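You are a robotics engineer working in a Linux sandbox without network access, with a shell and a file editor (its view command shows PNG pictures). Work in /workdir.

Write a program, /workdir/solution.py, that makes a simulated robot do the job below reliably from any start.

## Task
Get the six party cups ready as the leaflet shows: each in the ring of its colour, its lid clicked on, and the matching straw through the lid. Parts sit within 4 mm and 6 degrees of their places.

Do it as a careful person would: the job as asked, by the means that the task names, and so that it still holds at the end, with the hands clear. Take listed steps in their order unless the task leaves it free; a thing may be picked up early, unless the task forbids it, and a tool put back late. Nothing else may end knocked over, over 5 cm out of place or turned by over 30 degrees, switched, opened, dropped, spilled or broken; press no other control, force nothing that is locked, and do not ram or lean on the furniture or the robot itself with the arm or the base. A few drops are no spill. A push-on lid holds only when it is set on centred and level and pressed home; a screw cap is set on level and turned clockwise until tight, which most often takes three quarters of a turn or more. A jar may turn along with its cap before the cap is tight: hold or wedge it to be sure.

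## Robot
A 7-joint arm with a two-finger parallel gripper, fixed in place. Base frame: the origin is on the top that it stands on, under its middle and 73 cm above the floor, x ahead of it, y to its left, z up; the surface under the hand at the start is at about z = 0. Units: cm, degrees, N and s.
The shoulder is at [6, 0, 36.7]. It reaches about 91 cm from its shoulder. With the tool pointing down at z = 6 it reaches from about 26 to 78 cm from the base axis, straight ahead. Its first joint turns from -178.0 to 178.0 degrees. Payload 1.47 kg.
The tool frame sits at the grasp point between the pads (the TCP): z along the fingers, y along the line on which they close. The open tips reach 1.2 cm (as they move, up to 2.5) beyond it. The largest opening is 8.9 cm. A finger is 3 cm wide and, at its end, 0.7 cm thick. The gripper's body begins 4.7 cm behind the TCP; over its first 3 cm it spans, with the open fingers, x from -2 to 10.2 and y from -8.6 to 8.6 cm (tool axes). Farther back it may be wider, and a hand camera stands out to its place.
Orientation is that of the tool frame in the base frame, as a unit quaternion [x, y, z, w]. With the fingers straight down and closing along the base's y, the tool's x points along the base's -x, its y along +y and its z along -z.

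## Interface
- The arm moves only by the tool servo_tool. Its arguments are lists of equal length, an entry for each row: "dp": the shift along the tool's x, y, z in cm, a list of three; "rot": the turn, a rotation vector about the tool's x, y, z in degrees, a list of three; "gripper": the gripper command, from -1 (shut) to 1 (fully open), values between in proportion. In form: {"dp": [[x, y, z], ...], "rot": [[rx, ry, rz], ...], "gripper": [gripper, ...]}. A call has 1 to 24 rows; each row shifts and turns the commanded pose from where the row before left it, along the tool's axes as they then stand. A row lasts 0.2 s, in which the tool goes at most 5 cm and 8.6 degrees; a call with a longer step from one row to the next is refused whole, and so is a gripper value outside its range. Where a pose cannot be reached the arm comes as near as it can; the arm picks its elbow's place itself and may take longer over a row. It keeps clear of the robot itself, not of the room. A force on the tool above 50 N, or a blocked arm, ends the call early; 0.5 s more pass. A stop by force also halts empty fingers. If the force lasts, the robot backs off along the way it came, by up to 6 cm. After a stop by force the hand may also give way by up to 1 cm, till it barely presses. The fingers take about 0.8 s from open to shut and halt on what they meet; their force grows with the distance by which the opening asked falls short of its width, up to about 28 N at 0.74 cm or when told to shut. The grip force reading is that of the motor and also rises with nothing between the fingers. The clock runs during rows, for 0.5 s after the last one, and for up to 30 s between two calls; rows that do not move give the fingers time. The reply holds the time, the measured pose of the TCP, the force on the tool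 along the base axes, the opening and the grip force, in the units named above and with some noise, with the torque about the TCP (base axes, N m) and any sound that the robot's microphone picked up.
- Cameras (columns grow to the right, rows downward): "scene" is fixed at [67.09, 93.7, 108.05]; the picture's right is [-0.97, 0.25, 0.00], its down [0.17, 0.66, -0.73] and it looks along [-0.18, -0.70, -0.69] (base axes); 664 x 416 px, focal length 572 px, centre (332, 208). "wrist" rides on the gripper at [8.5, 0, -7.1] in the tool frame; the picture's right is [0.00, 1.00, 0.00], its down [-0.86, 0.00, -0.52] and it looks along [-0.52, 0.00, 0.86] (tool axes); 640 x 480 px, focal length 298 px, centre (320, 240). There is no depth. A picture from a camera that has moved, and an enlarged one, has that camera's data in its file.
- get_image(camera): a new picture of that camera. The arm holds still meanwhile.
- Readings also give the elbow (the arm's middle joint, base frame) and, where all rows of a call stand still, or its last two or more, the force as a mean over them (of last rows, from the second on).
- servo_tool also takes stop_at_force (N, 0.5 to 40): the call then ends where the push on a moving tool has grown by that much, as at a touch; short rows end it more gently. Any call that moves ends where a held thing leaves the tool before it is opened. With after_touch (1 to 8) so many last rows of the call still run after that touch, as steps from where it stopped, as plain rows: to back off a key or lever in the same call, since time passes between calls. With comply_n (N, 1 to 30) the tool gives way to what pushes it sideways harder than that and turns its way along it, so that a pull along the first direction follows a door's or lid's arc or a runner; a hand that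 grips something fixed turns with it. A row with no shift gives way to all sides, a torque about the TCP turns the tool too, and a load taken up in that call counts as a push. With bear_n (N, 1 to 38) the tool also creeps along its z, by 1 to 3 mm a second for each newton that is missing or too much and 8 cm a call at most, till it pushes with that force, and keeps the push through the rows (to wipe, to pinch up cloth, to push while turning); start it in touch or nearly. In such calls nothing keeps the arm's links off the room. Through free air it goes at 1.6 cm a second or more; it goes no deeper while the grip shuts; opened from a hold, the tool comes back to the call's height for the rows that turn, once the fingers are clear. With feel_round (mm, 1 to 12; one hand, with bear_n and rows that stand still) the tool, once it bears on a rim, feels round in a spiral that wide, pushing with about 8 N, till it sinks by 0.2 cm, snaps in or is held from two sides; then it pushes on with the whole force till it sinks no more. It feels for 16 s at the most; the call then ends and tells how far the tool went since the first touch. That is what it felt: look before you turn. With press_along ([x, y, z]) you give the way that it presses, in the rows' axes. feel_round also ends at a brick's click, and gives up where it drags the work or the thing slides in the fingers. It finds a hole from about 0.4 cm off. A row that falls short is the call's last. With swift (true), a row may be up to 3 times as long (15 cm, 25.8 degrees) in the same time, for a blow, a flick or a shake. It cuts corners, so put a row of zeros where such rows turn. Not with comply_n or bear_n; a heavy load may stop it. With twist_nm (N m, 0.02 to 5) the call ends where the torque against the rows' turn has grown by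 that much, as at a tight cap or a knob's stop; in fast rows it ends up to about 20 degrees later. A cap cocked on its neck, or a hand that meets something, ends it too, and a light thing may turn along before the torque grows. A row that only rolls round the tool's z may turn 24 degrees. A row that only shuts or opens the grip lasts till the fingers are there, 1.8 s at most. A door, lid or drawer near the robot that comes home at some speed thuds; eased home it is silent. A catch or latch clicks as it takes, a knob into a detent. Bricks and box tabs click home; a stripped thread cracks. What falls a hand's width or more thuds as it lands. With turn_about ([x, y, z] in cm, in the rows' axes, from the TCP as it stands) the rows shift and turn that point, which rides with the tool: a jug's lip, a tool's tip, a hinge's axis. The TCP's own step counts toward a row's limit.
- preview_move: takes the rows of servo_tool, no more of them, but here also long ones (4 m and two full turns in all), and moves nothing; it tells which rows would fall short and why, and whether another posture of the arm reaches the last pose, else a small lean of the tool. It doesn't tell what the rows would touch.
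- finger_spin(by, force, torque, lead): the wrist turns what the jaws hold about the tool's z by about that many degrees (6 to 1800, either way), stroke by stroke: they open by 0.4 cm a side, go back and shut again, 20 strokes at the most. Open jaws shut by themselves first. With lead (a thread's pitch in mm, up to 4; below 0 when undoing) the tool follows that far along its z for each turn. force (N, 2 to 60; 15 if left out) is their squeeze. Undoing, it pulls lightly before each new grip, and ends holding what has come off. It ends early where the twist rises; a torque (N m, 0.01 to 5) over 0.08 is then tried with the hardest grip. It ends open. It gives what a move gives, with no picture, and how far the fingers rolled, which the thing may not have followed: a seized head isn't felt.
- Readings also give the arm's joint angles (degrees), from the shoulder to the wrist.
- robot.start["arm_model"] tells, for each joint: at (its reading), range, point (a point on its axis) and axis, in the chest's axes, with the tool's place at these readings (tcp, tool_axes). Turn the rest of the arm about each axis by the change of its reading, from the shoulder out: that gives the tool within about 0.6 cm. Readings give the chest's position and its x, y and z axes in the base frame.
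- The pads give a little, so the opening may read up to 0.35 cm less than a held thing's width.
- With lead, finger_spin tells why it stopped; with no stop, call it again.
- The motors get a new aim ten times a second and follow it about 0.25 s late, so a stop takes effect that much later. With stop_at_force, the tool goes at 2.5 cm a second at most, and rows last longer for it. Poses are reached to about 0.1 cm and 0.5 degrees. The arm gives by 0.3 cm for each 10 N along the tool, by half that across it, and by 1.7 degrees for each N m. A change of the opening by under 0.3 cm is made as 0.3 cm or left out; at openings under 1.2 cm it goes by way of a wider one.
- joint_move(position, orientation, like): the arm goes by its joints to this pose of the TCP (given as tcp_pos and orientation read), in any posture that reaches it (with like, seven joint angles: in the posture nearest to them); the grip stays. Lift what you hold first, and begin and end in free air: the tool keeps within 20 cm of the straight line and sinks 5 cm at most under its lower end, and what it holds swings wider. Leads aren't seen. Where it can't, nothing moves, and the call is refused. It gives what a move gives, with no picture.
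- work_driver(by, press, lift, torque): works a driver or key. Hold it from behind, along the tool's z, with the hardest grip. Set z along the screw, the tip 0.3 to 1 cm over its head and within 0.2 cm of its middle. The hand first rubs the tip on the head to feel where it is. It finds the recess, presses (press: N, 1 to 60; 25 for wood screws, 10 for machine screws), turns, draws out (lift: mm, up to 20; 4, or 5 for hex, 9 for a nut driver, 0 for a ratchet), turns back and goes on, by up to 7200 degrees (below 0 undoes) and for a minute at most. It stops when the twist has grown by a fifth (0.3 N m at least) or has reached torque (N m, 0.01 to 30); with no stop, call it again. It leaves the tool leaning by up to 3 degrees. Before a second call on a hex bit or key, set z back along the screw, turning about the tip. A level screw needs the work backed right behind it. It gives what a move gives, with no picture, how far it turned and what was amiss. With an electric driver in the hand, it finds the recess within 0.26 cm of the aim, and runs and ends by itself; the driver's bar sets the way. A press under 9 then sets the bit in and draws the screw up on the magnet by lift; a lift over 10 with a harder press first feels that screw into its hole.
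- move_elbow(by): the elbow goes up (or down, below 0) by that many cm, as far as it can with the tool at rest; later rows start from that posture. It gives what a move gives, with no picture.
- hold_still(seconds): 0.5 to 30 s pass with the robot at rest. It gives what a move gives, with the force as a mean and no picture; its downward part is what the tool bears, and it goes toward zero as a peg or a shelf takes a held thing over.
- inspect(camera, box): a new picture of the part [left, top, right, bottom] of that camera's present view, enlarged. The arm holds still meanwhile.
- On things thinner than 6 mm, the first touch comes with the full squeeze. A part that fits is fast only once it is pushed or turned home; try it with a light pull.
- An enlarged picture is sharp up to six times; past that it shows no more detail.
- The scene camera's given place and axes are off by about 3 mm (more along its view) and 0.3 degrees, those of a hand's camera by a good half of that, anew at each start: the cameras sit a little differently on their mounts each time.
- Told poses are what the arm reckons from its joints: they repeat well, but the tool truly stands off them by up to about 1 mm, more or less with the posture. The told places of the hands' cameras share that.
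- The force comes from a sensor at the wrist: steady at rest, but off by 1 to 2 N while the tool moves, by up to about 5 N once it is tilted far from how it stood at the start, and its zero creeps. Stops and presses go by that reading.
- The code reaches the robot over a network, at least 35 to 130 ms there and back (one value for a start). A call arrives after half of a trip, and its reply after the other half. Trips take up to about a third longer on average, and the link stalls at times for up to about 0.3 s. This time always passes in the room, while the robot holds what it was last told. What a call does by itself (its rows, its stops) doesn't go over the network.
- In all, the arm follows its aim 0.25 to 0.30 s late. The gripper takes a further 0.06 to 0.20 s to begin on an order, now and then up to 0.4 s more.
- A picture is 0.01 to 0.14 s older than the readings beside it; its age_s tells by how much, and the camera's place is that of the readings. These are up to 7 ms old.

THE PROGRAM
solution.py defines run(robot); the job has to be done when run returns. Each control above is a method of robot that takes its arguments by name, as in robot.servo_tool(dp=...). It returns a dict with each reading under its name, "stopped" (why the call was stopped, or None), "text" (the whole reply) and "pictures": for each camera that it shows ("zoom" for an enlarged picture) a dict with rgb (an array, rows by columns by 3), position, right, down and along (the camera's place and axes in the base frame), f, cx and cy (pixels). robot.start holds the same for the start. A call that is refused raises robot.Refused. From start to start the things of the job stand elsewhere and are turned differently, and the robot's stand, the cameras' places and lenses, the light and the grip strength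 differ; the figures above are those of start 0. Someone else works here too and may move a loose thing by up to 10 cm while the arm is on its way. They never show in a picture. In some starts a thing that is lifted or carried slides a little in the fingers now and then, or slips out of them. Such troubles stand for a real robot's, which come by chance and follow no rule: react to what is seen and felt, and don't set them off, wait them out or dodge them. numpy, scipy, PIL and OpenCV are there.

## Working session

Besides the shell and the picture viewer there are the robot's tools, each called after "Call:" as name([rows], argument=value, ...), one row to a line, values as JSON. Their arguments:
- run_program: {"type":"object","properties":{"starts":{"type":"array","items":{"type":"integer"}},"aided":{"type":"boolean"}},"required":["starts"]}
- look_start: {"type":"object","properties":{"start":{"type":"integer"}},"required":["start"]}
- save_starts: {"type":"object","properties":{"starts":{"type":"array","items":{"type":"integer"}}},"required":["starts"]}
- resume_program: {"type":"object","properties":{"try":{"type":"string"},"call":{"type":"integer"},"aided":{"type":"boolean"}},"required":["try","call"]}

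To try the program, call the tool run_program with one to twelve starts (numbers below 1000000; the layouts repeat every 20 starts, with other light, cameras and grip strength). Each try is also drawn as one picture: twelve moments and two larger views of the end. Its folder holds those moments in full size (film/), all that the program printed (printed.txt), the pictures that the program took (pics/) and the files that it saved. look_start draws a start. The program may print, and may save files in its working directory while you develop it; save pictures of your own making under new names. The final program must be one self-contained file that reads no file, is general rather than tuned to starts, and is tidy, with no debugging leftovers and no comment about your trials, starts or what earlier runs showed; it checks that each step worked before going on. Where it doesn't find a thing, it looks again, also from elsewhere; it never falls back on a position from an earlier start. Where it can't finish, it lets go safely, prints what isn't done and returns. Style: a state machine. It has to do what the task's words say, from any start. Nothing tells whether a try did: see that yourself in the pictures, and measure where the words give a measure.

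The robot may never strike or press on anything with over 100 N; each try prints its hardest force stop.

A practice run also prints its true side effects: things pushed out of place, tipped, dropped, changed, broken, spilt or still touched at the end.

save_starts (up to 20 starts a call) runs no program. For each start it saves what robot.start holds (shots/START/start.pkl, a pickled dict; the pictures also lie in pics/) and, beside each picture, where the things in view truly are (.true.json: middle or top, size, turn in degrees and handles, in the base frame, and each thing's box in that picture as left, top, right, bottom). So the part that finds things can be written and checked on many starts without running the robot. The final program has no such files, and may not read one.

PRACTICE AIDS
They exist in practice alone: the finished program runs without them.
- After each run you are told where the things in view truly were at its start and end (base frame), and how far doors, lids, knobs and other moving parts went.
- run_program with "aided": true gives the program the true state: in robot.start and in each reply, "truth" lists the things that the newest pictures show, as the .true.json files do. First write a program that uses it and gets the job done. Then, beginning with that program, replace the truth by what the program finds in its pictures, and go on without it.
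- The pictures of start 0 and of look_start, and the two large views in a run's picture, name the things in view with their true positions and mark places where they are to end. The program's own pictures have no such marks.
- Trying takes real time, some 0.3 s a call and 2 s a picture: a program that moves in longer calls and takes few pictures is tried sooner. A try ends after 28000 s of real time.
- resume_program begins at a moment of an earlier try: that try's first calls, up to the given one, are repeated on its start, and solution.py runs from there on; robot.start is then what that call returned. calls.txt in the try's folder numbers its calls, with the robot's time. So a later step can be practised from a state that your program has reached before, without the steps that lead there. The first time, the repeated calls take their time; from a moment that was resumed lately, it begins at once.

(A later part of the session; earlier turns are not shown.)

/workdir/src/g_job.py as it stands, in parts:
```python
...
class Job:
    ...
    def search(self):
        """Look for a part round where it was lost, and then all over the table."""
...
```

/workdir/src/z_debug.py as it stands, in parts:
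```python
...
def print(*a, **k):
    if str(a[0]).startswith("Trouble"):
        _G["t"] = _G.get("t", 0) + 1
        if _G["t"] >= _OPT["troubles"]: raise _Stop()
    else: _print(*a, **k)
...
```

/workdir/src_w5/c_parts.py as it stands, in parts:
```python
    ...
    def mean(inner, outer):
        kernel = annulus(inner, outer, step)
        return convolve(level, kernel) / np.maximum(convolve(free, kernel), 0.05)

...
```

Call:
run_program(starts=[220,221,222,223,224,225,226,227,228,229,230,231], aided=true)

```text
start 220: the program ran to its end; ended at 1007 s after 657 calls; force stops 0; side effects: none; picture: runs/029_start220/film.png
truly, at the start (base frame, cm): cup carrier middle [37.7, -2.4, 2.9], turned 148.0 degrees; party cup middle [50.6, 10.5, 4.9], turned -115.0 degrees; party straw middle [26.4, -34.2, 8.1], turned -138.0 degrees; party cup middle [52.1, 30.2, 4.6], turned 2.0 degrees; party straw middle [16.5, -43.0, 8.1], turned -138.0 degrees; party cup middle [73.8, 10.2, 4.9], turned 5.0 degrees; party straw middle [33.0, -28.4, 8.1], turned -138.0 degrees; party cup middle [42.8, 21.3, 4.6], turned -49.0 degrees; party straw middle [19.8, -40.1, 8.1], turned -138.0 degrees; party cup middle [73.0, 24.9, 4.6], turned 8.0 degrees; party straw middle [29.7, -31.3, 8.1], turned -138.0 degrees; party cup middle [67.5, 1.9, 4.9], turned 37.0 degrees; party straw middle [23.1, -37.2, 8.1], turned -138.0 degrees; cup lid middle [17.1, -13.0, 1.7], turned -138.0 degrees; cup lid middle [10.1, -19.3, 1.7], turned -138.0 degrees; cup lid middle [3.1, -25.5, 1.7], turned -138.0 degrees
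truly, at the end (base frame, cm): cup carrier middle [37.7, -2.4, 2.9], turned 148.0 degrees; party cup middle [42.4, -10.3, 6.5], turned -145.0 degrees; party straw middle [42.3, -10.3, 10.1], turned -36.0 degrees; party cup middle [35.5, -6.0, 6.5], turned -51.0 degrees; party straw middle [35.5, -6.0, 10.1], turned -38.0 degrees; party cup middle [28.6, -1.7, 6.5], turned -109.0 degrees; party straw middle [28.7, -1.8, 10.1], turned -176.0 degrees; party cup middle [46.7, -3.2, 6.5], turned -151.0 degrees; party straw middle [46.8, -3.3, 10.1], turned -72.0 degrees; party cup middle [39.8, 1.2, 6.5], turned 92.0 degrees; party straw middle [39.9, 1.2, 10.1], turned -86.0 degrees; party cup middle [32.8, 5.4, 6.5], turned 30.0 degrees; party straw middle [32.7, 5.4, 10.1], turned -18.0 degrees; cup lid middle [28.6, -1.7, 11.1], turned -134.0 degrees; cup lid middle [42.4, -10.3, 11.1], turned -86.0 degrees; cup lid middle [32.8, 5.4, 11.1], turned 53.0 degrees
All six cups are ready.

start 221: the program ran to its end; ended at 863 s after 563 calls; force stops 0; side effects: none; picture: runs/029_start221/film.png
truly, at the start (base frame, cm): cup carrier middle [44.6, -4.6, 2.9], turned -131.0 degrees; party cup middle [72.8, 10.7, 4.9], turned 152.0 degrees; party straw middle [30.9, -31.3, 8.1], turned -135.0 degrees; party cup middle [69.4, 29.5, 4.9], turned -82.0 degrees; party straw middle [21.6, -40.7, 8.1], turned -135.0 degrees; party cup middle [51.3, 20.5, 4.9], turned 45.0 degrees; party straw middle [37.1, -25.1, 8.1], turned -135.0 degrees; party cup middle [63.6, 19.8, 4.9], turned 89.0 degrees; party straw middle [24.7, -37.6, 8.1], turned -135.0 degrees; party cup middle [65.2, 2.7, 4.9], turned 29.0 degrees; party straw middle [34.0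, -28.2, 8.1], turned -135.0 degrees; party cup middle [55.5, 30.7, 4.9], turned -77.0 degrees; party straw middle [27.8, -34.4, 8.1], turned -135.0 degrees; cup lid middle [20.4, -10.7, 1.7], turned -135.0 degrees; cup lid middle [13.8, -17.3, 1.7], turned -135.0 degrees; cup lid middle [7.1, -24.0, 1.7], turned -135.0 degrees
truly, at the end (base frame, cm): cup carrier middle [44.6, -4.6, 2.9], turned -131.0 degrees; party cup middle [53.2, -1.1, 6.5], turned 164.0 degrees; party straw middle [53.2, -1.2, 10.1], turned -8.0 degrees; party cup middle [47.8, -7.3, 6.5], turned -28.0 degrees; party straw middle [47.7, -7.3, 10.1], turned -34.0 degrees; party cup middle [42.3, -13.7, 6.5], turned 0.0 degrees; party straw middle [42.4, -13.7, 10.1], turned -173.0 degrees; party cup middle [47.0, 4.4, 6.5], turned 83.0 degrees; party straw middle [47.0, 4.5, 10.1], turned -70.0 degrees; party cup middle [41.5, -1.9, 6.5], turned 38.0 degrees; party straw middle [41.5, -1.9, 10.1], turned -93.0 degrees; party cup middle [36.1, -8.1, 6.5], turned -121.0 degrees; party straw middle [36.1, -8.0, 10.1], turned -40.0 degrees; cup lid middle [47.8, -7.3, 11.1], turned -105.0 degrees; cup lid middle [36.1, -8.1, 11.1], turned -88.0 degrees; cup lid middle [47.0, 4.4, 11.1], turned -38.0 degrees
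All six cups are ready.

start 222: the program ran to its end; ended at 876 s after 577 calls; force stops 0; side effects: none; picture: runs/029_start222/film.png
truly, at the start (base frame, cm): cup carrier middle [30.2, -23.8, 2.9], turned 172.0 degrees; party cup middle [39.0, -2.5, 4.9], turned 119.0 degrees; party straw middle [40.5, -55.3, 8.1], turned -90.0 degrees; party straw middle [40.5, -68.5, 8.1], turned -90.0 degrees; party cup middle [27.6, 5.0, 4.9], turned 2.0 degrees; party straw middle [40.5, -46.5, 8.1], turned -90.0 degrees; party cup middle [46.4, 8.5, 4.9], turned -81.0 degrees; party straw middle [40.5, -64.1, 8.1], turned -90.0 degrees; party cup middle [43.2, 19.2, 4.6], turned 92.0 degrees; party straw middle [40.5, -50.9, 8.1], turned -90.0 degrees; party cup middle [24.6, -7.5, 4.9], turned 2.0 degrees; party straw middle [40.5, -59.7, 8.1], turned -90.0 degrees; cup lid middle [18.5, -48.1, 1.7], turned -90.0 degrees; cup lid middle [18.5, -57.5, 1.7], turned -90.0 degrees; cup lid middle [18.5, -66.9, 1.7], turned -90.0 degrees; cup lid middle [28.5, -48.1, 1.7], turned -90.0 degrees
truly, at the end (base frame, cm): cup carrier middle [30.2, -23.8, 2.9], turned 172.0 degrees; party cup middle [37.8, -29.1, 6.5], turned 91.0 degrees; party straw middle [37.7, -29.0, 10.1], turned -57.0 degrees; party cup middle [29.7, -27.8, 6.5], turned 123.0 degrees; party straw middle [29.7, -27.9, 10.1], turned 131.0 degrees; party cup middle [21.5, -26.8, 6.5], turned -70.0 degrees; party straw middle [21.5, -26.9, 10.1], turned -83.0 degrees; party cup middle [38.9, -20.7, 6.5], turned -137.0 degrees; party straw middle [39.0, -20.7, 10.1], turned -115.0 degrees; party cup middle [30.7, -19.6, 6.5], turned 20.0 degrees; party straw middle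 [30.7, -19.5, 10.1], turned -78.0 degrees; party cup middle [22.7, -18.4, 6.5], turned -44.0 degrees; party straw middle [22.7, -18.4, 10.1], turned 71.0 degrees; cup lid middle [21.5, -26.8, 11.1], turned -70.0 degrees; cup lid middle [22.7, -18.4, 11.1], turned -57.0 degrees; cup lid middle [38.9, -20.7, 11.1], turned 30.0 degrees
All six cups are ready.

start 223: the program ran to its end; ended at 915 s after 597 calls; force stops 0; side effects: none; picture: runs/029_start223/film.png
truly, at the start (base frame, cm): cup carrier middle [37.6, -4.3, 2.9], turned -140.0 degrees; party cup middle [70.7, 9.1, 4.9], turned 164.0 degrees; party straw middle [26.0, -34.7, 8.1], turned -138.0 degrees; party cup middle [60.5, 3.3, 4.9], turned -92.0 degrees; party straw middle [16.1, -43.5, 8.1], turned -138.0 degrees; party cup middle [53.6, 32.0, 4.6], turned -139.0 degrees; party straw middle [32.5, -28.8, 8.1], turned -138.0 degrees; party cup middle [79.5, 17.5, 4.7], turned -12.0 degrees; party straw middle [19.4, -40.6, 8.1], turned -138.0 degrees; party cup middle [71.6, 23.4, 4.9], turned 122.0 degrees; party straw middle [29.2, -31.8, 8.1], turned -138.0 degrees; party cup middle [60.5, 22.1, 4.9], turned -118.0 degrees; party straw middle [22.7, -37.7, 8.1], turned -138.0 degrees; cup lid middle [16.6, -13.5, 1.7], turned -138.0 degrees; cup lid middle [9.6, -19.8, 1.7], turned -138.0 degrees; cup lid middle [2.6, -26.1, 1.7], turned -138.0 degrees
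truly, at the end (base frame, cm): cup carrier middle [37.6, -4.3, 2.9], turned -140.0 degrees; party cup middle [46.5, -2.0, 6.5], turned -138.0 degrees; party straw middle [46.5, -2.0, 10.1], turned -23.0 degrees; party cup middle [40.4, -7.5, 6.5], turned -85.0 degrees; party straw middle [40.4, -7.5, 10.1], turned -42.0 degrees; party cup middle [34.0, -12.8, 6.5], turned 159.0 degrees; party straw middle [33.9, -12.8, 10.1], turned 179.0 degrees; party cup middle [41.0, 4.4, 6.5], turned -125.0 degrees; party straw middle [40.9, 4.4, 10.1], turned -53.0 degrees; party cup middle [34.9, -1.0, 6.5], turned -31.0 degrees; party straw middle [34.9, -1.0, 10.1], turned -91.0 degrees; party cup middle [28.7, -6.5, 6.5], turned -155.0 degrees; party straw middle [28.7, -6.4, 10.1], turned -16.0 degrees; cup lid middle [40.4, -7.5, 11.1], turned -112.0 degrees; cup lid middle [28.7, -6.5, 11.1], turned -78.0 degrees; cup lid middle [34.9, -1.0, 11.1], turned -49.0 degrees
All six cups are ready.

start 224: the program ran to its end; ended at 911 s after 599 calls; force stops 0; side effects: none; picture: runs/029_start224/film.png
truly, at the start (base frame, cm): cup carrier middle [27.5, 2.5, 2.9], turned -94.0 degrees; party cup middle [16.1, 45.7, 4.7], turned 156.0 degrees; party straw middle [38.1, -24.8, 8.1], turned -89.0 degrees; party cup middle [31.2, 45.1, 4.9], turned -157.0 degrees; party straw middle [38.2, -38.0, 8.1], turned -89.0 degrees; party cup middle [15.9, 34.3, 4.6], turned -11.0 degrees; party straw middle [38.0, -16.0, 8.1], turned -89.0 degrees; party cup middle [16.1, 25.7, 4.7], turned -103.0 degrees; party straw middle [38.2, -33.6, 8.1], turned -89.0 degrees; party cup middle [42.2, 43.0, 4.9], turned 7.0 degrees; party straw middle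 [38.0, -20.4, 8.1], turned -89.0 degrees; party cup middle [29.0, 33.7, 4.9], turned -149.0 degrees; party straw middle [38.1, -29.2, 8.1], turned -89.0 degrees; cup lid middle [16.1, -27.2, 1.7], turned -89.0 degrees; cup lid middle [28.2, -17.5, 1.7], turned -3.0 degrees; cup lid middle [30.3, -29.5, 1.7], turned -154.0 degrees
truly, at the end (base frame, cm): cup carrier middle [27.5, 2.5, 2.9], turned -94.0 degrees; party cup middle [32.3, 10.4, 6.5], turned 127.0 degrees; party straw middle [32.2, 10.4, 10.1], turned 8.0 degrees; party cup middle [31.8, 2.3, 6.5], turned -167.0 degrees; party straw middle [31.8, 2.3, 10.1], turned 5.0 degrees; party cup middle [31.3, -6.0, 6.5], turned -97.0 degrees; party straw middle [31.3, -6.0, 10.1], turned -36.0 degrees; party cup middle [24.0, 10.9, 6.5], turned -129.0 degrees; party straw middle [23.9, 10.9, 10.1], turned -13.0 degrees; party cup middle [23.3, 2.8, 6.5], turned 26.0 degrees; party straw middle [23.4, 2.9, 10.1], turned -51.0 degrees; party cup middle [22.8, -5.3, 6.5], turned 124.0 degrees; party straw middle [22.9, -5.4, 10.1], turned -24.0 degrees; cup lid middle [31.8, 2.3, 11.1], turned -24.0 degrees; cup lid middle [22.8, -5.3, 11.1], turned -34.0 degrees; cup lid middle [23.3, 2.8, 11.1], turned -1.0 degrees
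All six cups are ready.

start 225: the program ran to its end; ended at 898 s after 602 calls; force stops 0; side effects: none; picture: runs/029_start225/film.png
truly, at the start (base frame, cm): cup carrier middle [35.4, -9.9, 2.9], turned -135.0 degrees; party cup middle [67.4, -0.9, 4.6], turned -102.0 degrees; party straw middle [23.8, -38.4, 8.1], turned -135.0 degrees; party cup middle [53.6, 0.2, 4.9], turned 21.0 degrees; party straw middle [14.5, -47.7, 8.1], turned -135.0 degrees; party cup middle [45.7, 23.6, 4.6], turned 135.0 degrees; party straw middle [30.0, -32.2, 8.1], turned -135.0 degrees; party cup middle [60.5, 10.1, 4.9], turned 125.0 degrees; party straw middle [17.6, -44.6, 8.1], turned -135.0 degrees; party cup middle [71.8, 9.4, 4.9], turned 27.0 degrees; party straw middle [26.9, -35.3, 8.1], turned -135.0 degrees; party cup middle [49.1, 12.9, 4.9], turned -140.0 degrees; party straw middle [20.7, -41.5, 8.1], turned -135.0 degrees; cup lid middle [13.4, -17.8, 1.7], turned -135.0 degrees; cup lid middle [6.7, -24.4, 1.7], turned -135.0 degrees; cup lid middle [0.1, -31.0, 1.7], turned -135.0 degrees
truly, at the end (base frame, cm): cup carrier middle [35.4, -9.9, 2.9], turned -135.0 degrees; party cup middle [44.1, -7.2, 6.5], turned -179.0 degrees; party straw middle [44.0, -7.1, 10.1], turned -37.0 degrees; party cup middle [38.3, -12.9, 6.5], turned 22.0 degrees; party straw middle [38.3, -12.9, 10.1], turned -48.0 degrees; party cup middle [32.5, -18.6, 6.5], turned 67.0 degrees; party straw middle [32.4, -18.7, 10.1], turned -50.0 degrees; party cup middle [38.2, -1.1, 6.5], turned 117.0 degrees; party straw middle [38.1, -1.1, 10.1], turned -62.0 degrees; party cup middle [32.5, -6.9, 6.5], turned -69.0 degrees; party straw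 middle [32.5, -6.9, 10.1], turned -75.0 degrees; party cup middle [26.5, -12.7, 6.5], turned 169.0 degrees; party straw middle [26.4, -12.7, 10.1], turned -47.0 degrees; cup lid middle [38.3, -12.9, 11.1], turned -100.0 degrees; cup lid middle [26.5, -12.7, 11.1], turned -91.0 degrees; cup lid middle [32.5, -6.9, 11.1], turned -52.0 degrees
All six cups are ready.

start 226: the program ran to its end; ended at 908 s after 598 calls; force stops 0; side effects: none; picture: runs/029_start226/film.png
truly, at the start (base frame, cm): cup carrier middle [50.6, -2.6, 2.9], turned -129.0 degrees; party cup middle [76.4, 8.1, 4.6], turned -22.0 degrees; party straw middle [33.2, -28.1, 8.1], turned -139.0 degrees; party cup middle [73.9, 34.7, 4.9], turned -156.0 degrees; party straw middle [23.3, -36.9, 8.1], turned -139.0 degrees; party cup middle [51.1, 25.3, 4.9], turned -40.0 degrees; party straw middle [39.8, -22.3, 8.1], turned -139.0 degrees; party cup middle [58.3, 32.9, 4.9], turned -120.0 degrees; party cup middle [82.0, 26.6, 4.9], turned -113.0 degrees; party straw middle [36.5, -25.2, 8.1], turned -139.0 degrees; party cup middle [58.2, 19.4, 4.9], turned -168.0 degrees; cup lid middle [24.0, -6.9, 1.7], turned -139.0 degrees; cup lid middle [17.0, -13.1, 1.7], turned -139.0 degrees; cup lid middle [9.9, -19.3, 1.7], turned -139.0 degrees; cup lid middle [30.6, -14.4, 1.7], turned -139.0 degrees; cup lid middle [23.6, -20.6, 1.7], turned -139.0 degrees
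truly, at the end (base frame, cm): cup carrier middle [50.6, -2.6, 2.9], turned -129.0 degrees; party cup middle [58.9, 1.1, 6.5], turned 71.0 degrees; party straw middle [58.9, 1.2, 10.1], turned -172.0 degrees; party cup middle [53.8, -5.3, 6.5], turned 101.0 degrees; party straw middle [53.7, -5.3, 10.1], turned -26.0 degrees; party cup middle [48.6, -11.7, 6.5], turned -69.0 degrees; party straw middle [48.6, -11.7, 10.1], turned -160.0 degrees; party cup middle [52.4, 6.5, 6.5], turned -141.0 degrees; party straw middle [52.3, 6.5, 10.1], turned -73.0 degrees; party cup middle [47.1, 0.0, 6.5], turned 123.0 degrees; party straw middle [47.0, 0.1, 10.1], turned -95.0 degrees; party cup middle [42.3, -6.3, 6.5], turned 159.0 degrees; party straw middle [42.4, -6.3, 10.1], turned -29.0 degrees; cup lid middle [53.8, -5.3, 11.1], turned -116.0 degrees; cup lid middle [42.3, -6.3, 11.1], turned -120.0 degrees; cup lid middle [47.1, 0.0, 11.1], turned -65.0 degrees
All six cups are ready.

start 227: the program ran to its end; ended at 948 s after 647 calls; force stops 0; side effects: none; picture: runs/029_start227/film.png
truly, at the start (base frame, cm): cup carrier middle [42.2, 1.2, 2.9], turned -29.0 degrees; party cup middle [48.8, 26.7, 4.6], turned -145.0 degrees; party straw middle [34.1, -26.8, 8.1], turned -135.0 degrees; party cup middle [82.1, 26.2, 4.9], turned -120.0 degrees; party straw middle [24.7, -36.1, 8.1], turned -135.0 degrees; party cup middle [68.5, 17.7, 4.9], turned 47.0 degrees; party straw middle [40.3, -20.6, 8.1], turned -135.0 degrees; party cup middle [71.6, 35.6, 4.9], turned -18.0 degrees; party straw middle [27.8, -33.0, 8.1], turned -135.0 degrees; party cup middle [59.0, 34.4, 4.9], turned -4.0 degrees; party straw middle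 [37.2, -23.7, 8.1], turned -135.0 degrees; party cup middle [55.9, 16.7, 4.9], turned -99.0 degrees; party straw middle [30.9, -29.9, 8.1], turned -135.0 degrees; cup lid middle [23.7, -6.1, 1.7], turned -135.0 degrees; cup lid middle [17.0, -12.7, 1.7], turned -135.0 degrees; cup lid middle [10.3, -19.4, 1.7], turned -135.0 degrees
truly, at the end (base frame, cm): cup carrier middle [42.3, 1.2, 2.9], turned -29.0 degrees; party cup middle [37.3, 8.9, 6.5], turned -169.0 degrees; party straw middle [37.3, 8.9, 10.1], turned -158.0 degrees; party cup middle [44.3, 4.8, 6.5], turned 169.0 degrees; party straw middle [44.3, 4.8, 10.1], turned -18.0 degrees; party cup middle [51.6, 0.8, 6.5], turned 36.0 degrees; party straw middle [51.6, 0.8, 10.1], turned -155.0 degrees; party cup middle [33.0, 1.5, 6.5], turned 64.0 degrees; party straw middle [33.0, 1.6, 10.1], turned -72.0 degrees; party cup middle [40.3, -2.5, 6.5], turned -24.0 degrees; party straw middle [40.3, -2.4, 10.1], turned -95.0 degrees; party cup middle [47.5, -6.4, 6.5], turned -94.0 degrees; party straw middle [47.5, -6.5, 10.1], turned -39.0 degrees; cup lid middle [44.3, 4.8, 11.1], turned -75.0 degrees; cup lid middle [37.3, 8.9, 11.1], turned -88.0 degrees; cup lid middle [40.3, -2.5, 11.1], turned -85.0 degrees
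All six cups are ready.

start 228: the program ran to its end; ended at 939 s after 621 calls; force stops 0; side effects: none; picture: runs/029_start228/film.png
truly, at the start (base frame, cm): cup carrier middle [52.0, 1.9, 2.9], turned -147.0 degrees; party cup middle [70.5, 25.8, 4.9], turned -68.0 degrees; party cup middle [73.3, 39.3, 4.9], turned -51.0 degrees; party straw middle [28.6, -33.6, 8.1], turned -135.0 degrees; party cup middle [68.5, 15.4, 4.9], turned -135.0 degrees; party straw middle [44.2, -18.0, 8.1], turned -135.0 degrees; party cup middle [84.9, 16.4, 4.6], turned -1.0 degrees; party straw middle [31.7, -30.5, 8.1], turned -135.0 degrees; party cup middle [80.5, 31.4, 4.9], turned 10.0 degrees; party straw middle [41.1, -21.2, 8.1], turned -135.0 degrees; party cup middle [61.6, 39.2, 4.7], turned 157.0 degrees; party straw middle [34.9, -27.4, 8.1], turned -135.0 degrees; cup lid middle [27.5, -3.6, 1.7], turned -135.0 degrees; cup lid middle [20.9, -10.3, 1.7], turned -135.0 degrees; cup lid middle [14.2, -16.9, 1.7], turned -135.0 degrees; cup lid middle [38.0, -14.2, 1.7], turned 52.0 degrees
truly, at the end (base frame, cm): cup carrier middle [52.0, 1.9, 2.9], turned -147.0 degrees; party cup middle [61.3, 2.8, 6.5], turned -89.0 degrees; party straw middle [61.2, 2.8, 10.1], turned -147.0 degrees; party cup middle [54.2, -1.7, 6.5], turned 174.0 degrees; party straw middle [54.2, -1.7, 10.1], turned -32.0 degrees; party cup middle [47.4, -6.1, 6.5], turned -126.0 degrees; party straw middle [47.4, -6.2, 10.1], turned -153.0 degrees; party cup middle [56.6, 9.9, 6.5], turned -117.0 degrees; party straw middle [56.6, 9.9, 10.1], turned -77.0 degrees; party cup middle [49.6, 5.5, 6.5], turned -132.0 degrees; party straw middle [49.7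, 5.5, 10.1], turned -98.0 degrees; party cup middle [43.0, 0.9, 6.5], turned -158.0 degrees; party straw middle [42.9, 0.9, 10.1], turned -149.0 degrees; cup lid middle [54.2, -1.7, 11.1], turned -115.0 degrees; cup lid middle [43.0, 0.9, 11.1], turned -125.0 degrees; cup lid middle [49.6, 5.5, 11.1], turned -80.0 degrees
All six cups are ready.

start 229: the program ran to its end; ended at 983 s after 662 calls; force stops 0; side effects: pc straw red broken; picture: runs/029_start229/film.png
truly, at the start (base frame, cm): cup carrier middle [37.5, -4.6, 2.9], turned -138.0 degrees; party cup middle [71.8, 3.5, 4.6], turned -179.0 degrees; party straw middle [27.4, -34.9, 8.1], turned -135.0 degrees; party cup middle [65.1, 22.9, 4.9], turned -71.0 degrees; party straw middle [18.0, -44.2, 8.1], turned -135.0 degrees; party cup middle [57.4, 7.9, 4.9], turned -40.0 degrees; party straw middle [33.6, -28.6, 8.1], turned -135.0 degrees; party cup middle [46.4, 20.8, 4.9], turned 84.0 degrees; party straw middle [21.1, -41.1, 8.1], turned -135.0 degrees; party cup middle [74.3, 18.2, 4.9], turned 1.0 degrees; party straw middle [30.5, -31.8, 8.1], turned -135.0 degrees; party cup middle [53.1, 31.6, 4.6], turned 150.0 degrees; party straw middle [24.2, -38.0, 8.1], turned -135.0 degrees; cup lid middle [16.9, -14.2, 1.7], turned -135.0 degrees; cup lid middle [10.2, -20.9, 1.7], turned -135.0 degrees; cup lid middle [3.6, -27.5, 1.7], turned -135.0 degrees
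truly, at the end (base frame, cm): cup carrier middle [37.6, -4.6, 2.9], turned -138.0 degrees; party cup middle [46.3, -2.4, 6.5], turned 62.0 degrees; party straw middle [46.2, -2.5, 10.1], turned -63.0 degrees; party cup middle [40.4, -7.8, 6.5], turned -80.0 degrees; party straw middle [40.3, -7.8, 10.1], turned -42.0 degrees; party cup middle [34.2, -13.2, 6.5], turned -71.0 degrees; party straw middle [34.2, -13.2, 10.1], turned -178.0 degrees; party cup middle [40.9, 4.1, 6.5], turned 59.0 degrees; party straw middle [40.8, 4.0, 10.1], turned -60.0 degrees; party cup middle [34.7, -1.4, 6.5], turned 134.0 degrees; party straw middle [34.6, -1.3, 10.1], turned -88.0 degrees; party cup middle [28.7, -6.9, 6.5], turned 94.0 degrees; party straw middle [28.7, -6.9, 10.1], turned -20.0 degrees; cup lid middle [40.4, -7.8, 11.1], turned -108.0 degrees; cup lid middle [28.7, -6.9, 11.1], turned -85.0 degrees; cup lid middle [34.7, -1.4, 11.1], turned -47.0 degrees
All six cups are ready.

start 230: the program ran to its end; ended at 871 s after 552 calls; force stops 0; side effects: none; picture: runs/029_start230/film.png
truly, at the start (base frame, cm): cup carrier middle [38.9, -6.4, 2.9], turned -135.0 degrees; party cup middle [60.5, -1.4, 4.9], turned -98.0 degrees; party straw middle [26.7, -33.2, 8.1], turned -135.0 degrees; party cup middle [49.5, 10.9, 4.9], turned -40.0 degrees; party straw middle [17.4, -42.5, 8.1], turned -135.0 degrees; party cup middle [40.3, 18.9, 4.6], turned 45.0 degrees; party straw middle [33.0, -27.0, 8.1], turned -135.0 degrees; party cup middle [48.9, 24.4, 4.9], turned -34.0 degrees; party straw middle [20.5, -39.4, 8.1], turned -135.0 degrees; party cup middle [71.1, 5.3, 4.9], turned -15.0 degrees; party straw middle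 [29.9, -30.1, 8.1], turned -135.0 degrees; party cup middle [65.5, 25.8, 4.9], turned 0.0 degrees; party straw middle [23.6, -36.3, 8.1], turned -135.0 degrees; cup lid middle [16.3, -12.5, 1.7], turned -135.0 degrees; cup lid middle [9.7, -19.2, 1.7], turned -135.0 degrees; cup lid middle [3.0, -25.8, 1.7], turned -135.0 degrees
truly, at the end (base frame, cm): cup carrier middle [38.9, -6.4, 2.9], turned -135.0 degrees; party cup middle [47.5, -3.6, 6.5], turned -81.0 degrees; party straw middle [47.5, -3.5, 10.1], turned -28.0 degrees; party cup middle [41.8, -9.3, 6.5], turned -34.0 degrees; party straw middle [41.8, -9.3, 10.1], turned -42.0 degrees; party cup middle [36.1, -15.2, 6.5], turned -21.0 degrees; party straw middle [36.2, -15.2, 10.1], turned 179.0 degrees; party cup middle [41.9, 2.4, 6.5], turned -57.0 degrees; party straw middle [41.8, 2.3, 10.1], turned -56.0 degrees; party cup middle [36.1, -3.4, 6.5], turned -62.0 degrees; party straw middle [36.0, -3.3, 10.1], turned -90.0 degrees; party cup middle [30.2, -9.2, 6.5], turned -115.0 degrees; party straw middle [30.2, -9.2, 10.1], turned -34.0 degrees; cup lid middle [41.8, -9.3, 11.1], turned -124.0 degrees; cup lid middle [30.2, -9.2, 11.1], turned -91.0 degrees; cup lid middle [41.9, 2.4, 11.1], turned -27.0 degrees
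All six cups are ready.

start 231: the program ran to its end; ended at 967 s after 637 calls; force stops 0; side effects: none; picture: runs/029_start231/film.png
truly, at the start (base frame, cm): cup carrier middle [43.6, 2.0, 2.9], turned -135.0 degrees; party cup middle [73.8, 16.1, 4.9], turned -66.0 degrees; party straw middle [34.4, -27.8, 8.1], turned -135.0 degrees; party cup middle [69.5, 6.9, 4.9], turned 49.0 degrees; party straw middle [25.1, -37.1, 8.1], turned -135.0 degrees; party cup middle [62.7, 11.7, 4.9], turned -73.0 degrees; party straw middle [40.7, -21.6, 8.1], turned -135.0 degrees; party cup middle [50.6, 24.2, 4.9], turned -129.0 degrees; party straw middle [28.2, -34.0, 8.1], turned -135.0 degrees; party cup middle [65.7, 40.1, 4.9], turned 53.0 degrees; party straw middle [37.5, -24.7, 8.1], turned -135.0 degrees; party cup middle [61.5, 30.7, 4.9], turned 89.0 degrees; party straw middle [31.3, -30.9, 8.1], turned -135.0 degrees; cup lid middle [24.0, -7.1, 1.7], turned -135.0 degrees; cup lid middle [17.3, -13.8, 1.7], turned -135.0 degrees; cup lid middle [10.7, -20.4, 1.7], turned -135.0 degrees
truly, at the end (base frame, cm): cup carrier middle [43.6, 2.0, 2.9], turned -135.0 degrees; party cup middle [52.4, 4.7, 6.5], turned -6.0 degrees; party straw middle [52.4, 4.7, 10.1], turned -144.0 degrees; party cup middle [46.5, -0.9, 6.5], turned 59.0 degrees; party straw middle [46.4, -1.0, 10.1], turned -24.0 degrees; party cup middle [40.7, -6.8, 6.5], turned -83.0 degrees; party straw middle [40.8, -6.8, 10.1], turned -166.0 degrees; party cup middle [46.3, 10.7, 6.5], turned -155.0 degrees; party straw middle [46.2, 10.8, 10.1], turned -60.0 degrees; party cup middle [40.6, 5.0, 6.5], turned 113.0 degrees; party straw middle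 [40.6, 4.9, 10.1], turned -82.0 degrees; party cup middle [34.9, -0.7, 6.5], turned 3.0 degrees; party straw middle [34.9, -0.7, 10.1], turned -32.0 degrees; cup lid middle [46.5, -0.9, 11.1], turned -79.0 degrees; cup lid middle [34.9, -0.7, 11.1], turned -87.0 degrees; cup lid middle [40.6, 5.0, 11.1], turned -45.0 degrees
All six cups are ready.
```

```bash
cd /workdir; python3 dev/sum.py 029 | cut -c1-260; grep -n "('straw', 'red')" runs/029_start229/trace.txt | head -20
```

```text
029_start220 rel 18 catch 000000 snap 18 pinch 8:1.8 2:0.6 6:1.6 6:0.6 1:0.6 4:0.7 cpu 171 | All six cups are ready.
      #182 take yellow lid: the move was stopped: stopped in row 6: the held thing left the tool
      #184 recover yellow lid: the lid has left the fingers
            found lid [ 20.35 -14.82   0.58] tilt 0.6 s0.90 [0.   0.01 1.  ] err [-0.05  0.09  0.  ] true tilt 0
      #299 carry purple lid: the move was stopped: stopped in row 5: the held thing left the tool
      #301 recover purple lid: the lid has left the fingers
            found lid [ 29.74 -13.5    0.02] tilt 0.9 s0.93 [-0.01  0.01  1.  ] err [-0.07  0.1   0.04] true tilt 0
            found lid [ 18.11 -32.17   0.62] tilt 1.8 s0.90 [-0.01  0.03  1.  ] err [-10.5  -30.43  -9.36] true tilt 0
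      #645 inspect green straw
029_start221 rel 18 catch 000000 snap 20 pinch 3:0.9 4:1.8 3:1.1 2:0.6 1:0.9 6:1.1 cpu 144 | All six cups are ready.
      #552 inspect green straw
029_start222 rel 18 catch 000010 snap 23 pinch 2:1.0 1:0.6 1:0.9 3:0.6 1:0.7 1:1.0 cpu 145 | All six cups are ready.
      #438 inspect orange straw
      #564 inspect green straw
029_start223 rel 18 catch 000000 snap 18 pinch 6:1.6 1:0.7 7:1.7 5:0.9 3:1.0 1:0.8 cpu 146 | All six cups are ready.
      #586 inspect green straw
029_start224 rel 18 catch 000000 snap 20 pinch 2:1.2 2:0.6 2:0.7 2:0.6 9:0.7 2:1.0 cpu 154 | All six cups are ready.
      #582 inspect green straw
029_start225 rel 18 catch 000000 snap 20 pinch 5:1.0 3:1.1 3:1.0 4:0.6 4:1.1 2:1.0 cpu 143 | All six cups are ready.
      #69 take orange cup: the fingers met something at the orange cup
      #590 inspect green straw
029_start226 rel 18 catch 000000 snap 20 pinch 8:2.1 2:0.6 4:1.5 4:0.9 7:1.7 5:1.7 cpu 144 | All six cups are ready.
      #587 inspect green straw
029_start227 rel 18 catch 000000 snap 20 pinch 1:1.0 4:0.6 1:0.6 18:0.6 7:1.1 6:1.4 cpu 155 | All six cups are ready.
      #316 carry blue lid: the move was stopped: stopped in row 9: the held thing left the tool
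      #318 recover blue lid: the lid has left the fingers
            found lid [ 16.86 -19.99   0.55] tilt 0.6 s0.95 [0.01 0.   1.  ] err [ 0.07  0.02 -0.03] true tilt 0
      #636 inspect green straw
029_start228 rel 18 catch 000000 snap 19 pinch 1:0.9 7:0.7 1:0.7 19:0.6 3:0.7 2:1.0 cpu 157 | All six cups are ready.
      #190 take yellow lid: the lid is not where it was
            found lid [33.32 -9.58  0.64] tilt 2.1 s0.85 [ 0.02 -0.03  1.  ] err [ 5.84 -6.02  0.06] true tilt 0
      #609 inspect green straw
029_start229 rel 18 catch 000000 snap 21 pinch 6:1.2 5:1.3 20:0.1 14:0.7 6:0.9 4:0.8 1:0.7 cpu 149 | All six cups are ready.
      #181 take yellow lid: the fingers met something at the lid
      #497 take red straw: the fingers missed the red straw
      #650 inspect green straw
029_start230 rel 18 catch 000000 snap 17 pinch 5:1.1 3:1.2 3:1.0 2:0.7 1:0.6 1:0.6 cpu 144 | All six cups are ready.
      #540 inspect green straw
029_start231 rel 18 catch 000000 snap 21 pinch 4:0.7 1:0.8 9:0.6 11:2.0 20:0.9 1:0.8 cpu 151 | All six cups are ready.
      #337 take green lid: the lid is not where it was
            found lid [ 25.22 -24.19   0.55] tilt 1.9 s0.88 [ 0.01 -0.03  1.  ] err [ -9.67 -23.53  -9.43] true tilt 0
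      #626 inspect green straw
643:== approach ('straw', 'red') cpu 108
648:== take ('straw', 'red') cpu 109
696:== recover ('straw', 'red') cpu 109
698:== choose ('straw', 'red') cpu 109
699:== approach ('straw', 'red') cpu 109
704:== take ('straw', 'red') cpu 110
739:== carry ('straw', 'red') cpu 110
745:== line_up ('straw', 'red') cpu 113
747:== aim_straw ('straw', 'red') cpu 113
753:== thread_straw ('straw', 'red') cpu 114
762:== release ('straw', 'red') cpu 114
767:== choose ('straw', 'red') cpu 115
```

```bash
cd /workdir; sed -n 643,766p runs/029_start229/trace.txt | python3 -c "
import sys,re
out=[]
for l in sys.stdin:
    m=re.search(r'#(\d+) servo n1 .*F\[(.*?)\] g([\d.]+)/([\d.]+)',l)
    if m: out.append('%s/%s'%(m[3],m[4])); continue
    if out: print('   PINCH',' '.join(out)); out=[]
    print(re.sub(r' q\[.*?\]','',l.rstrip())[:140])
" | grep -v picture; cat runs/029_start229/printed.txt | tail -5; ls runs/029_start229
```

```text
== approach ('straw', 'red') cpu 108
   #451 servo n16 t685 p[ 27.06 -34.82  22.17] F[ 0.2  0.5 -0.3] g2.60/0.0
   locate red straw [ 27.39 -34.77   0.6 ] tilt 0.1 s0.78 err [-0.01  0.11 -0.  ] true tilt 0 True
   grasp red straw lean 0 at 14.2 grounded False errand False cost 0.29
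== take ('straw', 'red') cpu 109
   #453 servo n4 t687 p[ 27.37 -34.79  19.27] F[ 0.2  0.6 -0.7] g2.60/0.1
   #454 servo n11 t690 p[ 27.38 -34.75  14.77] F[ 0.2  0.8 -0.5] g2.60/0.0
   locate red straw [ 27.4  -34.76   0.6 ] tilt 0.2 s0.78 err [-0.    0.12 -0.  ] true tilt 0 True
   #456 servo n2 t691 p[ 27.39 -34.8   14.78] F[ 0.1  0.8 -0.4] g2.60/0.0
   PINCH 1.41/0.1 0.80/0.0 1.41/0.1 0.80/0.3 1.41/0.0 0.80/0.4 1.41/0.2 0.80/0.2 1.41/0.0 0.80/0.4 1.41/0.0 0.80/0.5 1.41/0.0 0.80/0.1 1.41/0.0 0.80/0.0 1.41/0.1 0.80/0.1 1.41/0.0 0.80/0.0 1.41/0.1 0.80/0.0 1.41/0.0 0.80/0.0 1.41/0.0 0.80/0.0 1.41/0.0 0.80/0.1 1.41/0.1 0.80/0.1 1.41/0.0 0.80/0.4 1.41/0.1 0.80/0.2 1.41/0.1 0.80/0.5 1.41/0.0 0.80/0.1 1.41/0.1 0.80/0.1 2.60/0.1
!! trouble the fingers missed the red straw
== recover ('straw', 'red') cpu 109
   #498 servo n6 t736 p[ 27.38 -34.85  22.29] F[ 0.1  0.5 -0.2] g2.60/0.2
== choose ('straw', 'red') cpu 109
== approach ('straw', 'red') cpu 109
   #500 servo n2 t737 p[ 27.38 -34.83  22.27] F[ 0.1  0.6 -0.5] g2.60/0.0
   locate red straw [ 27.4  -34.73   0.6 ] tilt 0.3 s0.78 err [ 0.02  0.03 -0.  ] true tilt 1 True
   grasp red straw lean 0 at 14.2 grounded False errand False cost 0.36
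== take ('straw', 'red') cpu 110
   #502 servo n4 t739 p[ 27.39 -34.8   19.27] F[ 0.2  1.2 -0.5] g2.60/0.1
   #503 servo n11 t742 p[ 27.45 -34.79  14.81] F[ 0.1  0.8 -0.7] g2.60/0.1
   locate red straw [ 27.4  -34.72   0.6 ] tilt 0.4 s0.76 err [ 0.02  0.03 -0.  ] true tilt 1 True
   #505 servo n2 t743 p[ 27.46 -34.79  14.82] F[-0.1  0.8 -0.5] g2.60/0.1
   PINCH 1.41/0.1 0.80/0.1 1.41/0.1 0.80/0.2 1.41/0.1 0.80/0.3 1.41/0.1 0.80/0.2 1.41/0.0 0.80/0.3 1.41/0.1 0.80/0.1 1.41/0.1 0.80/0.2 1.41/0.0 0.80/0.4 1.41/0.0 0.80/0.3 1.41/0.0 0.80/0.1 1.41/0.2 0.80/0.2 1.41/0.1 0.80/0.1 1.41/0.0 0.80/0.3 1.41/0.0 0.80/0.7
   #534 servo n6 t774 p[ 27.45 -34.73  22.28] F[ 0.2  1.  -0.4] g0.80/0.1
== carry ('straw', 'red') cpu 110
   #536 servo n19 t779 p[44.64 -1.25 33.75] F[ 0.4  0.6 -0.3] g0.80/0.1
   check_hold red straw [ 0.14 -0.12 14.25] tilt 179.1 s0.97 axis [ -0.6    0.73 -57.29] err [-0.1  -0.04 -0.11] true tilt 1 True
   check_carrier [37.5  -4.63] -138.3 s0.66 True
   check_placed lid [46.27 -2.37 10.01] tilt 1.0 s0.77 err [5.89 5.45 0.03] true tilt 0 True
== line_up ('straw', 'red') cpu 113
   #538 servo n2 t782 p[46.3  -2.32 33.76] F[ 0.3  0.7 -0.6] g0.80/0.0
== aim_straw ('straw', 'red') cpu 113
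   #539 servo n5 t784 p[46.07 -4.78 28.03] F[ 0.2  0.7 -0.4] g0.80/0.0
   check_hold red straw [ 0.06 -0.11 14.22] tilt 179.4 s0.96 axis [ -0.17   0.55 -57.3 ] err [-0.07  0.05 -0.08] true tilt 0 True
   check_placed lid [46.35 -2.39 10.01] tilt 1.0 s0.77 err [5.96 5.39 0.04] true tilt 0 True
   upper end 15.15 err [-0.07  0.05 -0.08] true tilt 0
== thread_straw ('straw', 'red') cpu 114
   #541 servo n2 t786 p[46.81 -2.69 27.64] F[ 0.4  1.1 -0.5] g0.80/0.2
   #542 servo n2 t787 p[46.57 -2.54 27.07] F[ 0.3  0.8 -0.4] g0.80/0.4
   #543 servo n2 t788 p[46.55 -2.46 27.06] F[ 0.3  0.9 -0.2] g0.80/0.5
   #544 servo n10 t791 p[46.19 -2.28 25.95] F[ 0.3  1.  -0.3] g0.80/0.2
   #545 servo n8 t793 p[46.41 -2.37 24.91] F[0.7 0.6 0. ] g0.80/0.3
   upper end 15.10 err [ 0.02  0.01 -0.02] true tilt 0
   #547 servo n19 t798 p[46.34 -2.45 16.38] F[ 0.5  0.9 -0.3] g0.32/13.5
== release ('straw', 'red') cpu 114
   PINCH 2.60/0.0
   #549 servo n5 t801 p[46.25 -2.5  23.95] F[ 0.4  0.8 -0.5] g2.60/0.0
   check_placed red straw [46.37 -2.5   2.66] tilt 0.5 s0.43 err [0.17 0.07 0.05] true tilt 0 True
All six cups are ready.
calls.txt
film
film.png
looks.pkl
pics
printed.txt
solution.py
start.pkl
trace.txt
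```

```bash
cd /workdir/dev; cat > t44.py <<'E'
import re,glob,sys,numpy as np
P=(0.8, 0.78, 0.76, 0.74, 0.74) + (0.72,) * 7 + (0.7,) * 8
for f in sorted(glob.glob('/workdir/runs/02[459]_*/trace.txt')):
    rows=[];cur=None;st='';hold=[];H=[]
    for l in open(f):
        if l.startswith('== '):
            st=l.split()[1]
            if st=='take' and 'straw' in l: cur=[]; rows.append(cur); hold=[]; H.append(hold)
            elif st in('release','recover'): cur=None
            continue
        m=re.search(r'#(\d+) servo n(\d+) .* g([\d.]+)/([\d.]+)',l)
        if m and cur is not None:
            if m[2]=='1' and st=='take': cur.append((float(m[3]),float(m[4])))
            elif cur: hold.append((float(m[3]),float(m[4])))
    wide=[g for r in rows for g,F in r[0::2] if g<2]; d={}
    for r in rows:
        for a,(g,F) in zip(P,r[1::2]): d.setdefault(a,[]).append((g,F))
    if not wide: continue
    print(f.split('/')[-2][-3:],'wide %.2f±%.2f'%(np.mean(wide),np.std(wide)),'|',' '.join('%.2f:%.2f/%.1f(%d)'%(a,*np.mean(v,0),len(v)) for a,v in d.items()),'| held',' '.join('%.2f/%.1f'%(h[0][0],np.mean([x[1] for x in h[:8]])) for h in H if h))
E
python3 t44.py
```

```text
200 wide 1.40±0.02 | 0.80:0.81/0.2(6) 0.78:0.81/0.1(5) 0.76:0.79/0.4(5) 0.74:0.75/1.0(4) | held 0.80/0.4 0.80/0.5 0.73/1.4 0.73/1.5 0.73/1.4 0.73/1.0
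201 wide 1.39±0.04 | 0.80:0.81/0.4(6) 0.78:0.75/0.9(4) 0.76:0.71/0.9(1) | held 0.76/0.6 0.71/1.1 0.71/0.9 0.76/0.8 0.76/0.6 0.76/0.6
202 wide 1.39±0.03 | 0.80:0.81/0.3(6) 0.78:0.80/0.2(5) 0.76:0.78/0.1(4) 0.74:0.76/0.5(7) 0.72:0.68/1.0(1) | held 0.76/0.6 0.76/1.2 0.76/0.9 0.72/1.1 0.72/1.0 0.68/1.3
203 wide 1.37±0.01 | 0.80:0.80/0.4(6) 0.78:0.80/0.4(4) 0.76:0.81/0.2(3) 0.74:0.80/0.3(6) 0.72:0.77/0.4(10) | held 0.81/0.6 0.75/0.5 0.75/0.6 0.75/0.8 0.81/0.5 0.75/0.5
205 wide 1.40±0.02 | 0.80:0.79/0.3(6) 0.78:0.81/0.2(5) 0.76:0.81/0.2(4) 0.74:0.76/0.6(5) 0.72:0.79/0.6(2) | held 0.79/0.5 0.79/0.1 0.72/1.4 0.72/1.0 0.79/0.5 0.76/0.3
206 wide 1.39±0.03 | 0.80:0.83/0.3(6) 0.78:0.82/0.1(4) 0.76:0.80/0.2(4) 0.74:0.81/0.2(5) 0.72:0.74/0.7(3) | held 0.76/0.8 0.68/1.6 0.81/0.6 0.73/1.4 0.76/0.8 0.76/0.5
208 wide 1.40±0.00 | 0.80:0.81/0.3(6) 0.78:0.81/0.2(5) 0.76:0.81/0.2(5) 0.74:0.80/0.3(10) 0.72:0.80/0.2(18) 0.70:0.81/0.2(7) | held 0.81/0.2 0.81/0.3 0.67/1.5 0.81/0.3 0.73/1.6 0.81/0.3
209 wide 1.37±0.03 | 0.80:0.80/0.4(6) 0.78:0.76/0.9(5) | held 0.80/0.7 0.76/0.5 0.76/0.4 0.76/0.5 0.71/1.1 0.76/0.5
210 wide 1.39±0.02 | 0.80:0.80/0.4(6) 0.78:0.79/0.2(4) 0.76:0.79/0.2(4) 0.74:0.80/0.2(6) 0.72:0.79/0.5(11) | held 0.80/0.6 0.77/0.5 0.77/0.6 0.73/1.5 0.80/0.2 0.73/1.6
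207 wide 1.40±0.01 | 0.80:0.82/0.2(7) 0.78:0.81/0.2(6) 0.76:0.79/0.6(5) 0.74:0.79/0.5(5) 0.72:0.80/0.3(13) 0.70:0.80/0.1(8) | held 0.80/0.5 0.80/0.4 0.80/0.4 0.73/1.1 0.73/0.9 0.77/0.7
211 wide 1.40±0.01 | 0.80:0.81/0.4(6) 0.78:0.80/0.2(5) 0.76:0.80/0.2(5) 0.74:0.80/0.4(9) 0.72:0.81/0.3(9) | held 0.76/0.6 0.81/0.3 0.81/0.2 0.81/0.3 0.81/0.2 0.73/1.6
212 wide 1.41±0.02 | 0.80:0.81/0.3(6) 0.78:0.81/0.1(5) 0.76:0.79/0.2(5) 0.74:0.79/0.2(7) 0.72:0.78/0.5(9) 0.70:0.80/0.8(2) | held 0.71/1.1 0.71/1.1 0.76/0.5 0.76/0.5 0.80/0.3 0.71/1.1
213 wide 1.38±0.02 | 0.80:0.80/0.7(6) 0.78:0.81/0.6(1) | held 0.81/0.3 0.81/0.6 0.78/0.4 0.78/0.9 0.78/0.6 0.78/0.9
214 wide 1.37±0.04 | 0.80:0.80/0.4(6) 0.78:0.77/0.8(4) | held 0.79/0.7 0.76/0.5 0.76/0.6 0.76/0.8 0.79/0.6 0.76/0.6
215 wide 1.38±0.02 | 0.80:0.80/0.4(4) 0.78:0.78/0.5(3) 0.76:0.79/0.2(2) 0.74:0.79/0.5(4) 0.72:0.80/0.1(7) 0.70:0.79/0.4(6) | held 0.77/0.5 0.77/0.9 0.77/0.3 0.77/0.5
216 wide 1.40±0.01 | 0.80:0.80/0.4(7) 0.78:0.80/0.3(6) 0.76:0.80/0.3(5) 0.74:0.80/0.3(8) 0.72:0.81/0.2(21) 0.70:0.80/0.4(9) | held 0.81/0.5 0.81/0.2 0.73/1.6 0.73/1.8 0.81/0.5 0.76/0.8
217 wide 1.40±0.03 | 0.80:0.83/0.1(6) 0.78:0.79/0.4(6) 0.76:0.78/0.6(5) 0.74:0.77/0.6(3) 0.72:0.78/0.5(4) | held 0.76/0.6 0.71/0.7 0.76/0.8 0.80/0.3 0.71/1.5 0.71/1.5
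218 wide 1.40±0.02 | 0.80:0.81/0.4(6) 0.78:0.83/0.2(4) 0.76:0.79/0.5(4) 0.74:0.81/0.2(4) 0.72:0.77/0.6(5) | held 0.73/1.7 0.80/0.6 0.80/0.3 0.73/1.1 0.77/0.6 0.80/0.7
220 wide 1.38±0.01 | 0.80:0.79/0.3(6) 0.78:0.79/0.3(5) 0.76:0.78/0.3(4) 0.74:0.79/0.3(7) 0.72:0.75/0.8(5) | held 0.72/1.8 0.79/0.4 0.72/1.5 0.79/0.2 0.79/0.5 0.76/0.4
221 wide 1.39±0.03 | 0.80:0.82/0.3(6) 0.78:0.79/0.4(5) 0.76:0.76/0.6(4) 0.74:0.79/0.6(3) 0.72:0.73/1.1(1) | held 0.77/0.5 0.73/1.2 0.73/1.2 0.77/0.8 0.77/0.7 0.73/1.4
222 wide 1.38±0.02 | 0.80:0.79/0.6(6) 0.78:0.78/0.6(2) 0.76:0.77/0.6(1) | held 0.79/0.4 0.77/0.4 0.77/0.6 0.77/0.5 0.77/0.5 0.77/1.1
223 wide 1.39±0.02 | 0.80:0.81/0.3(6) 0.78:0.81/0.2(4) 0.76:0.81/0.3(4) 0.74:0.80/0.3(6) 0.72:0.74/1.1(3) | held 0.71/1.6 0.81/0.4 0.71/1.5 0.78/0.6 0.81/0.5 0.81/0.5
224 wide 1.38±0.03 | 0.80:0.83/0.1(6) 0.78:0.74/0.7(6) 0.76:0.79/0.0(1) 0.74:0.79/0.1(2) 0.72:0.76/0.4(4) | held 0.72/1.0 0.72/0.8 0.72/0.9 0.76/0.4 0.76/0.7 0.76/0.6
225 wide 1.40±0.02 | 0.80:0.85/0.1(6) 0.78:0.81/0.3(6) 0.76:0.79/0.5(5) 0.74:0.77/0.7(4) | held 0.70/1.3 0.70/1.1 0.74/0.5 0.82/0.2 0.70/1.1 0.70/1.0
226 wide 1.41±0.02 | 0.80:0.83/0.1(6) 0.78:0.81/0.2(6) 0.76:0.81/0.2(5) 0.74:0.78/0.6(8) 0.72:0.76/0.8(5) | held 0.70/2.0 0.80/0.3 0.70/1.8 0.77/0.5 0.70/1.7 0.70/1.3
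227 wide 1.41±0.01 | 0.80:0.80/0.5(6) 0.78:0.80/0.1(4) 0.76:0.80/0.2(4) 0.74:0.80/0.2(7) 0.72:0.78/0.3(10) 0.70:0.80/0.3(6) | held 0.80/0.4 0.80/0.4 0.80/0.4 0.80/0.2 0.72/1.5 0.72/1.4
228 wide 1.39±0.02 | 0.80:0.79/0.5(6) 0.78:0.77/0.3(4) 0.76:0.79/0.4(3) 0.74:0.80/0.1(4) 0.72:0.80/0.2(9) 0.70:0.78/0.4(7) | held 0.80/0.2 0.80/0.2 0.80/0.1 0.76/0.4 0.76/0.5 0.72/1.2
229 wide 1.41±0.01 | 0.80:0.80/0.2(7) 0.78:0.80/0.1(6) 0.76:0.80/0.2(6) 0.74:0.80/0.3(11) 0.72:0.79/0.3(16) 0.70:0.80/0.2(10) | held 0.71/1.2 0.71/1.3 0.80/0.2 0.71/1.4 0.80/0.3 0.80/0.2
230 wide 1.39±0.02 | 0.80:0.80/0.3(6) 0.78:0.81/0.2(4) 0.76:0.76/0.8(3) 0.74:0.76/0.7(2) | held 0.72/1.5 0.72/1.1 0.76/0.8 0.76/0.4 0.76/0.5 0.76/0.7
231 wide 1.41±0.01 | 0.80:0.80/0.4(6) 0.78:0.80/0.2(4) 0.76:0.80/0.1(4) 0.74:0.80/0.1(7) 0.72:0.80/0.2(17) 0.70:0.80/0.2(8) | held 0.80/0.2 0.80/0.5 0.80/0.3 0.72/1.5 0.80/0.4 0.80/0.6
```

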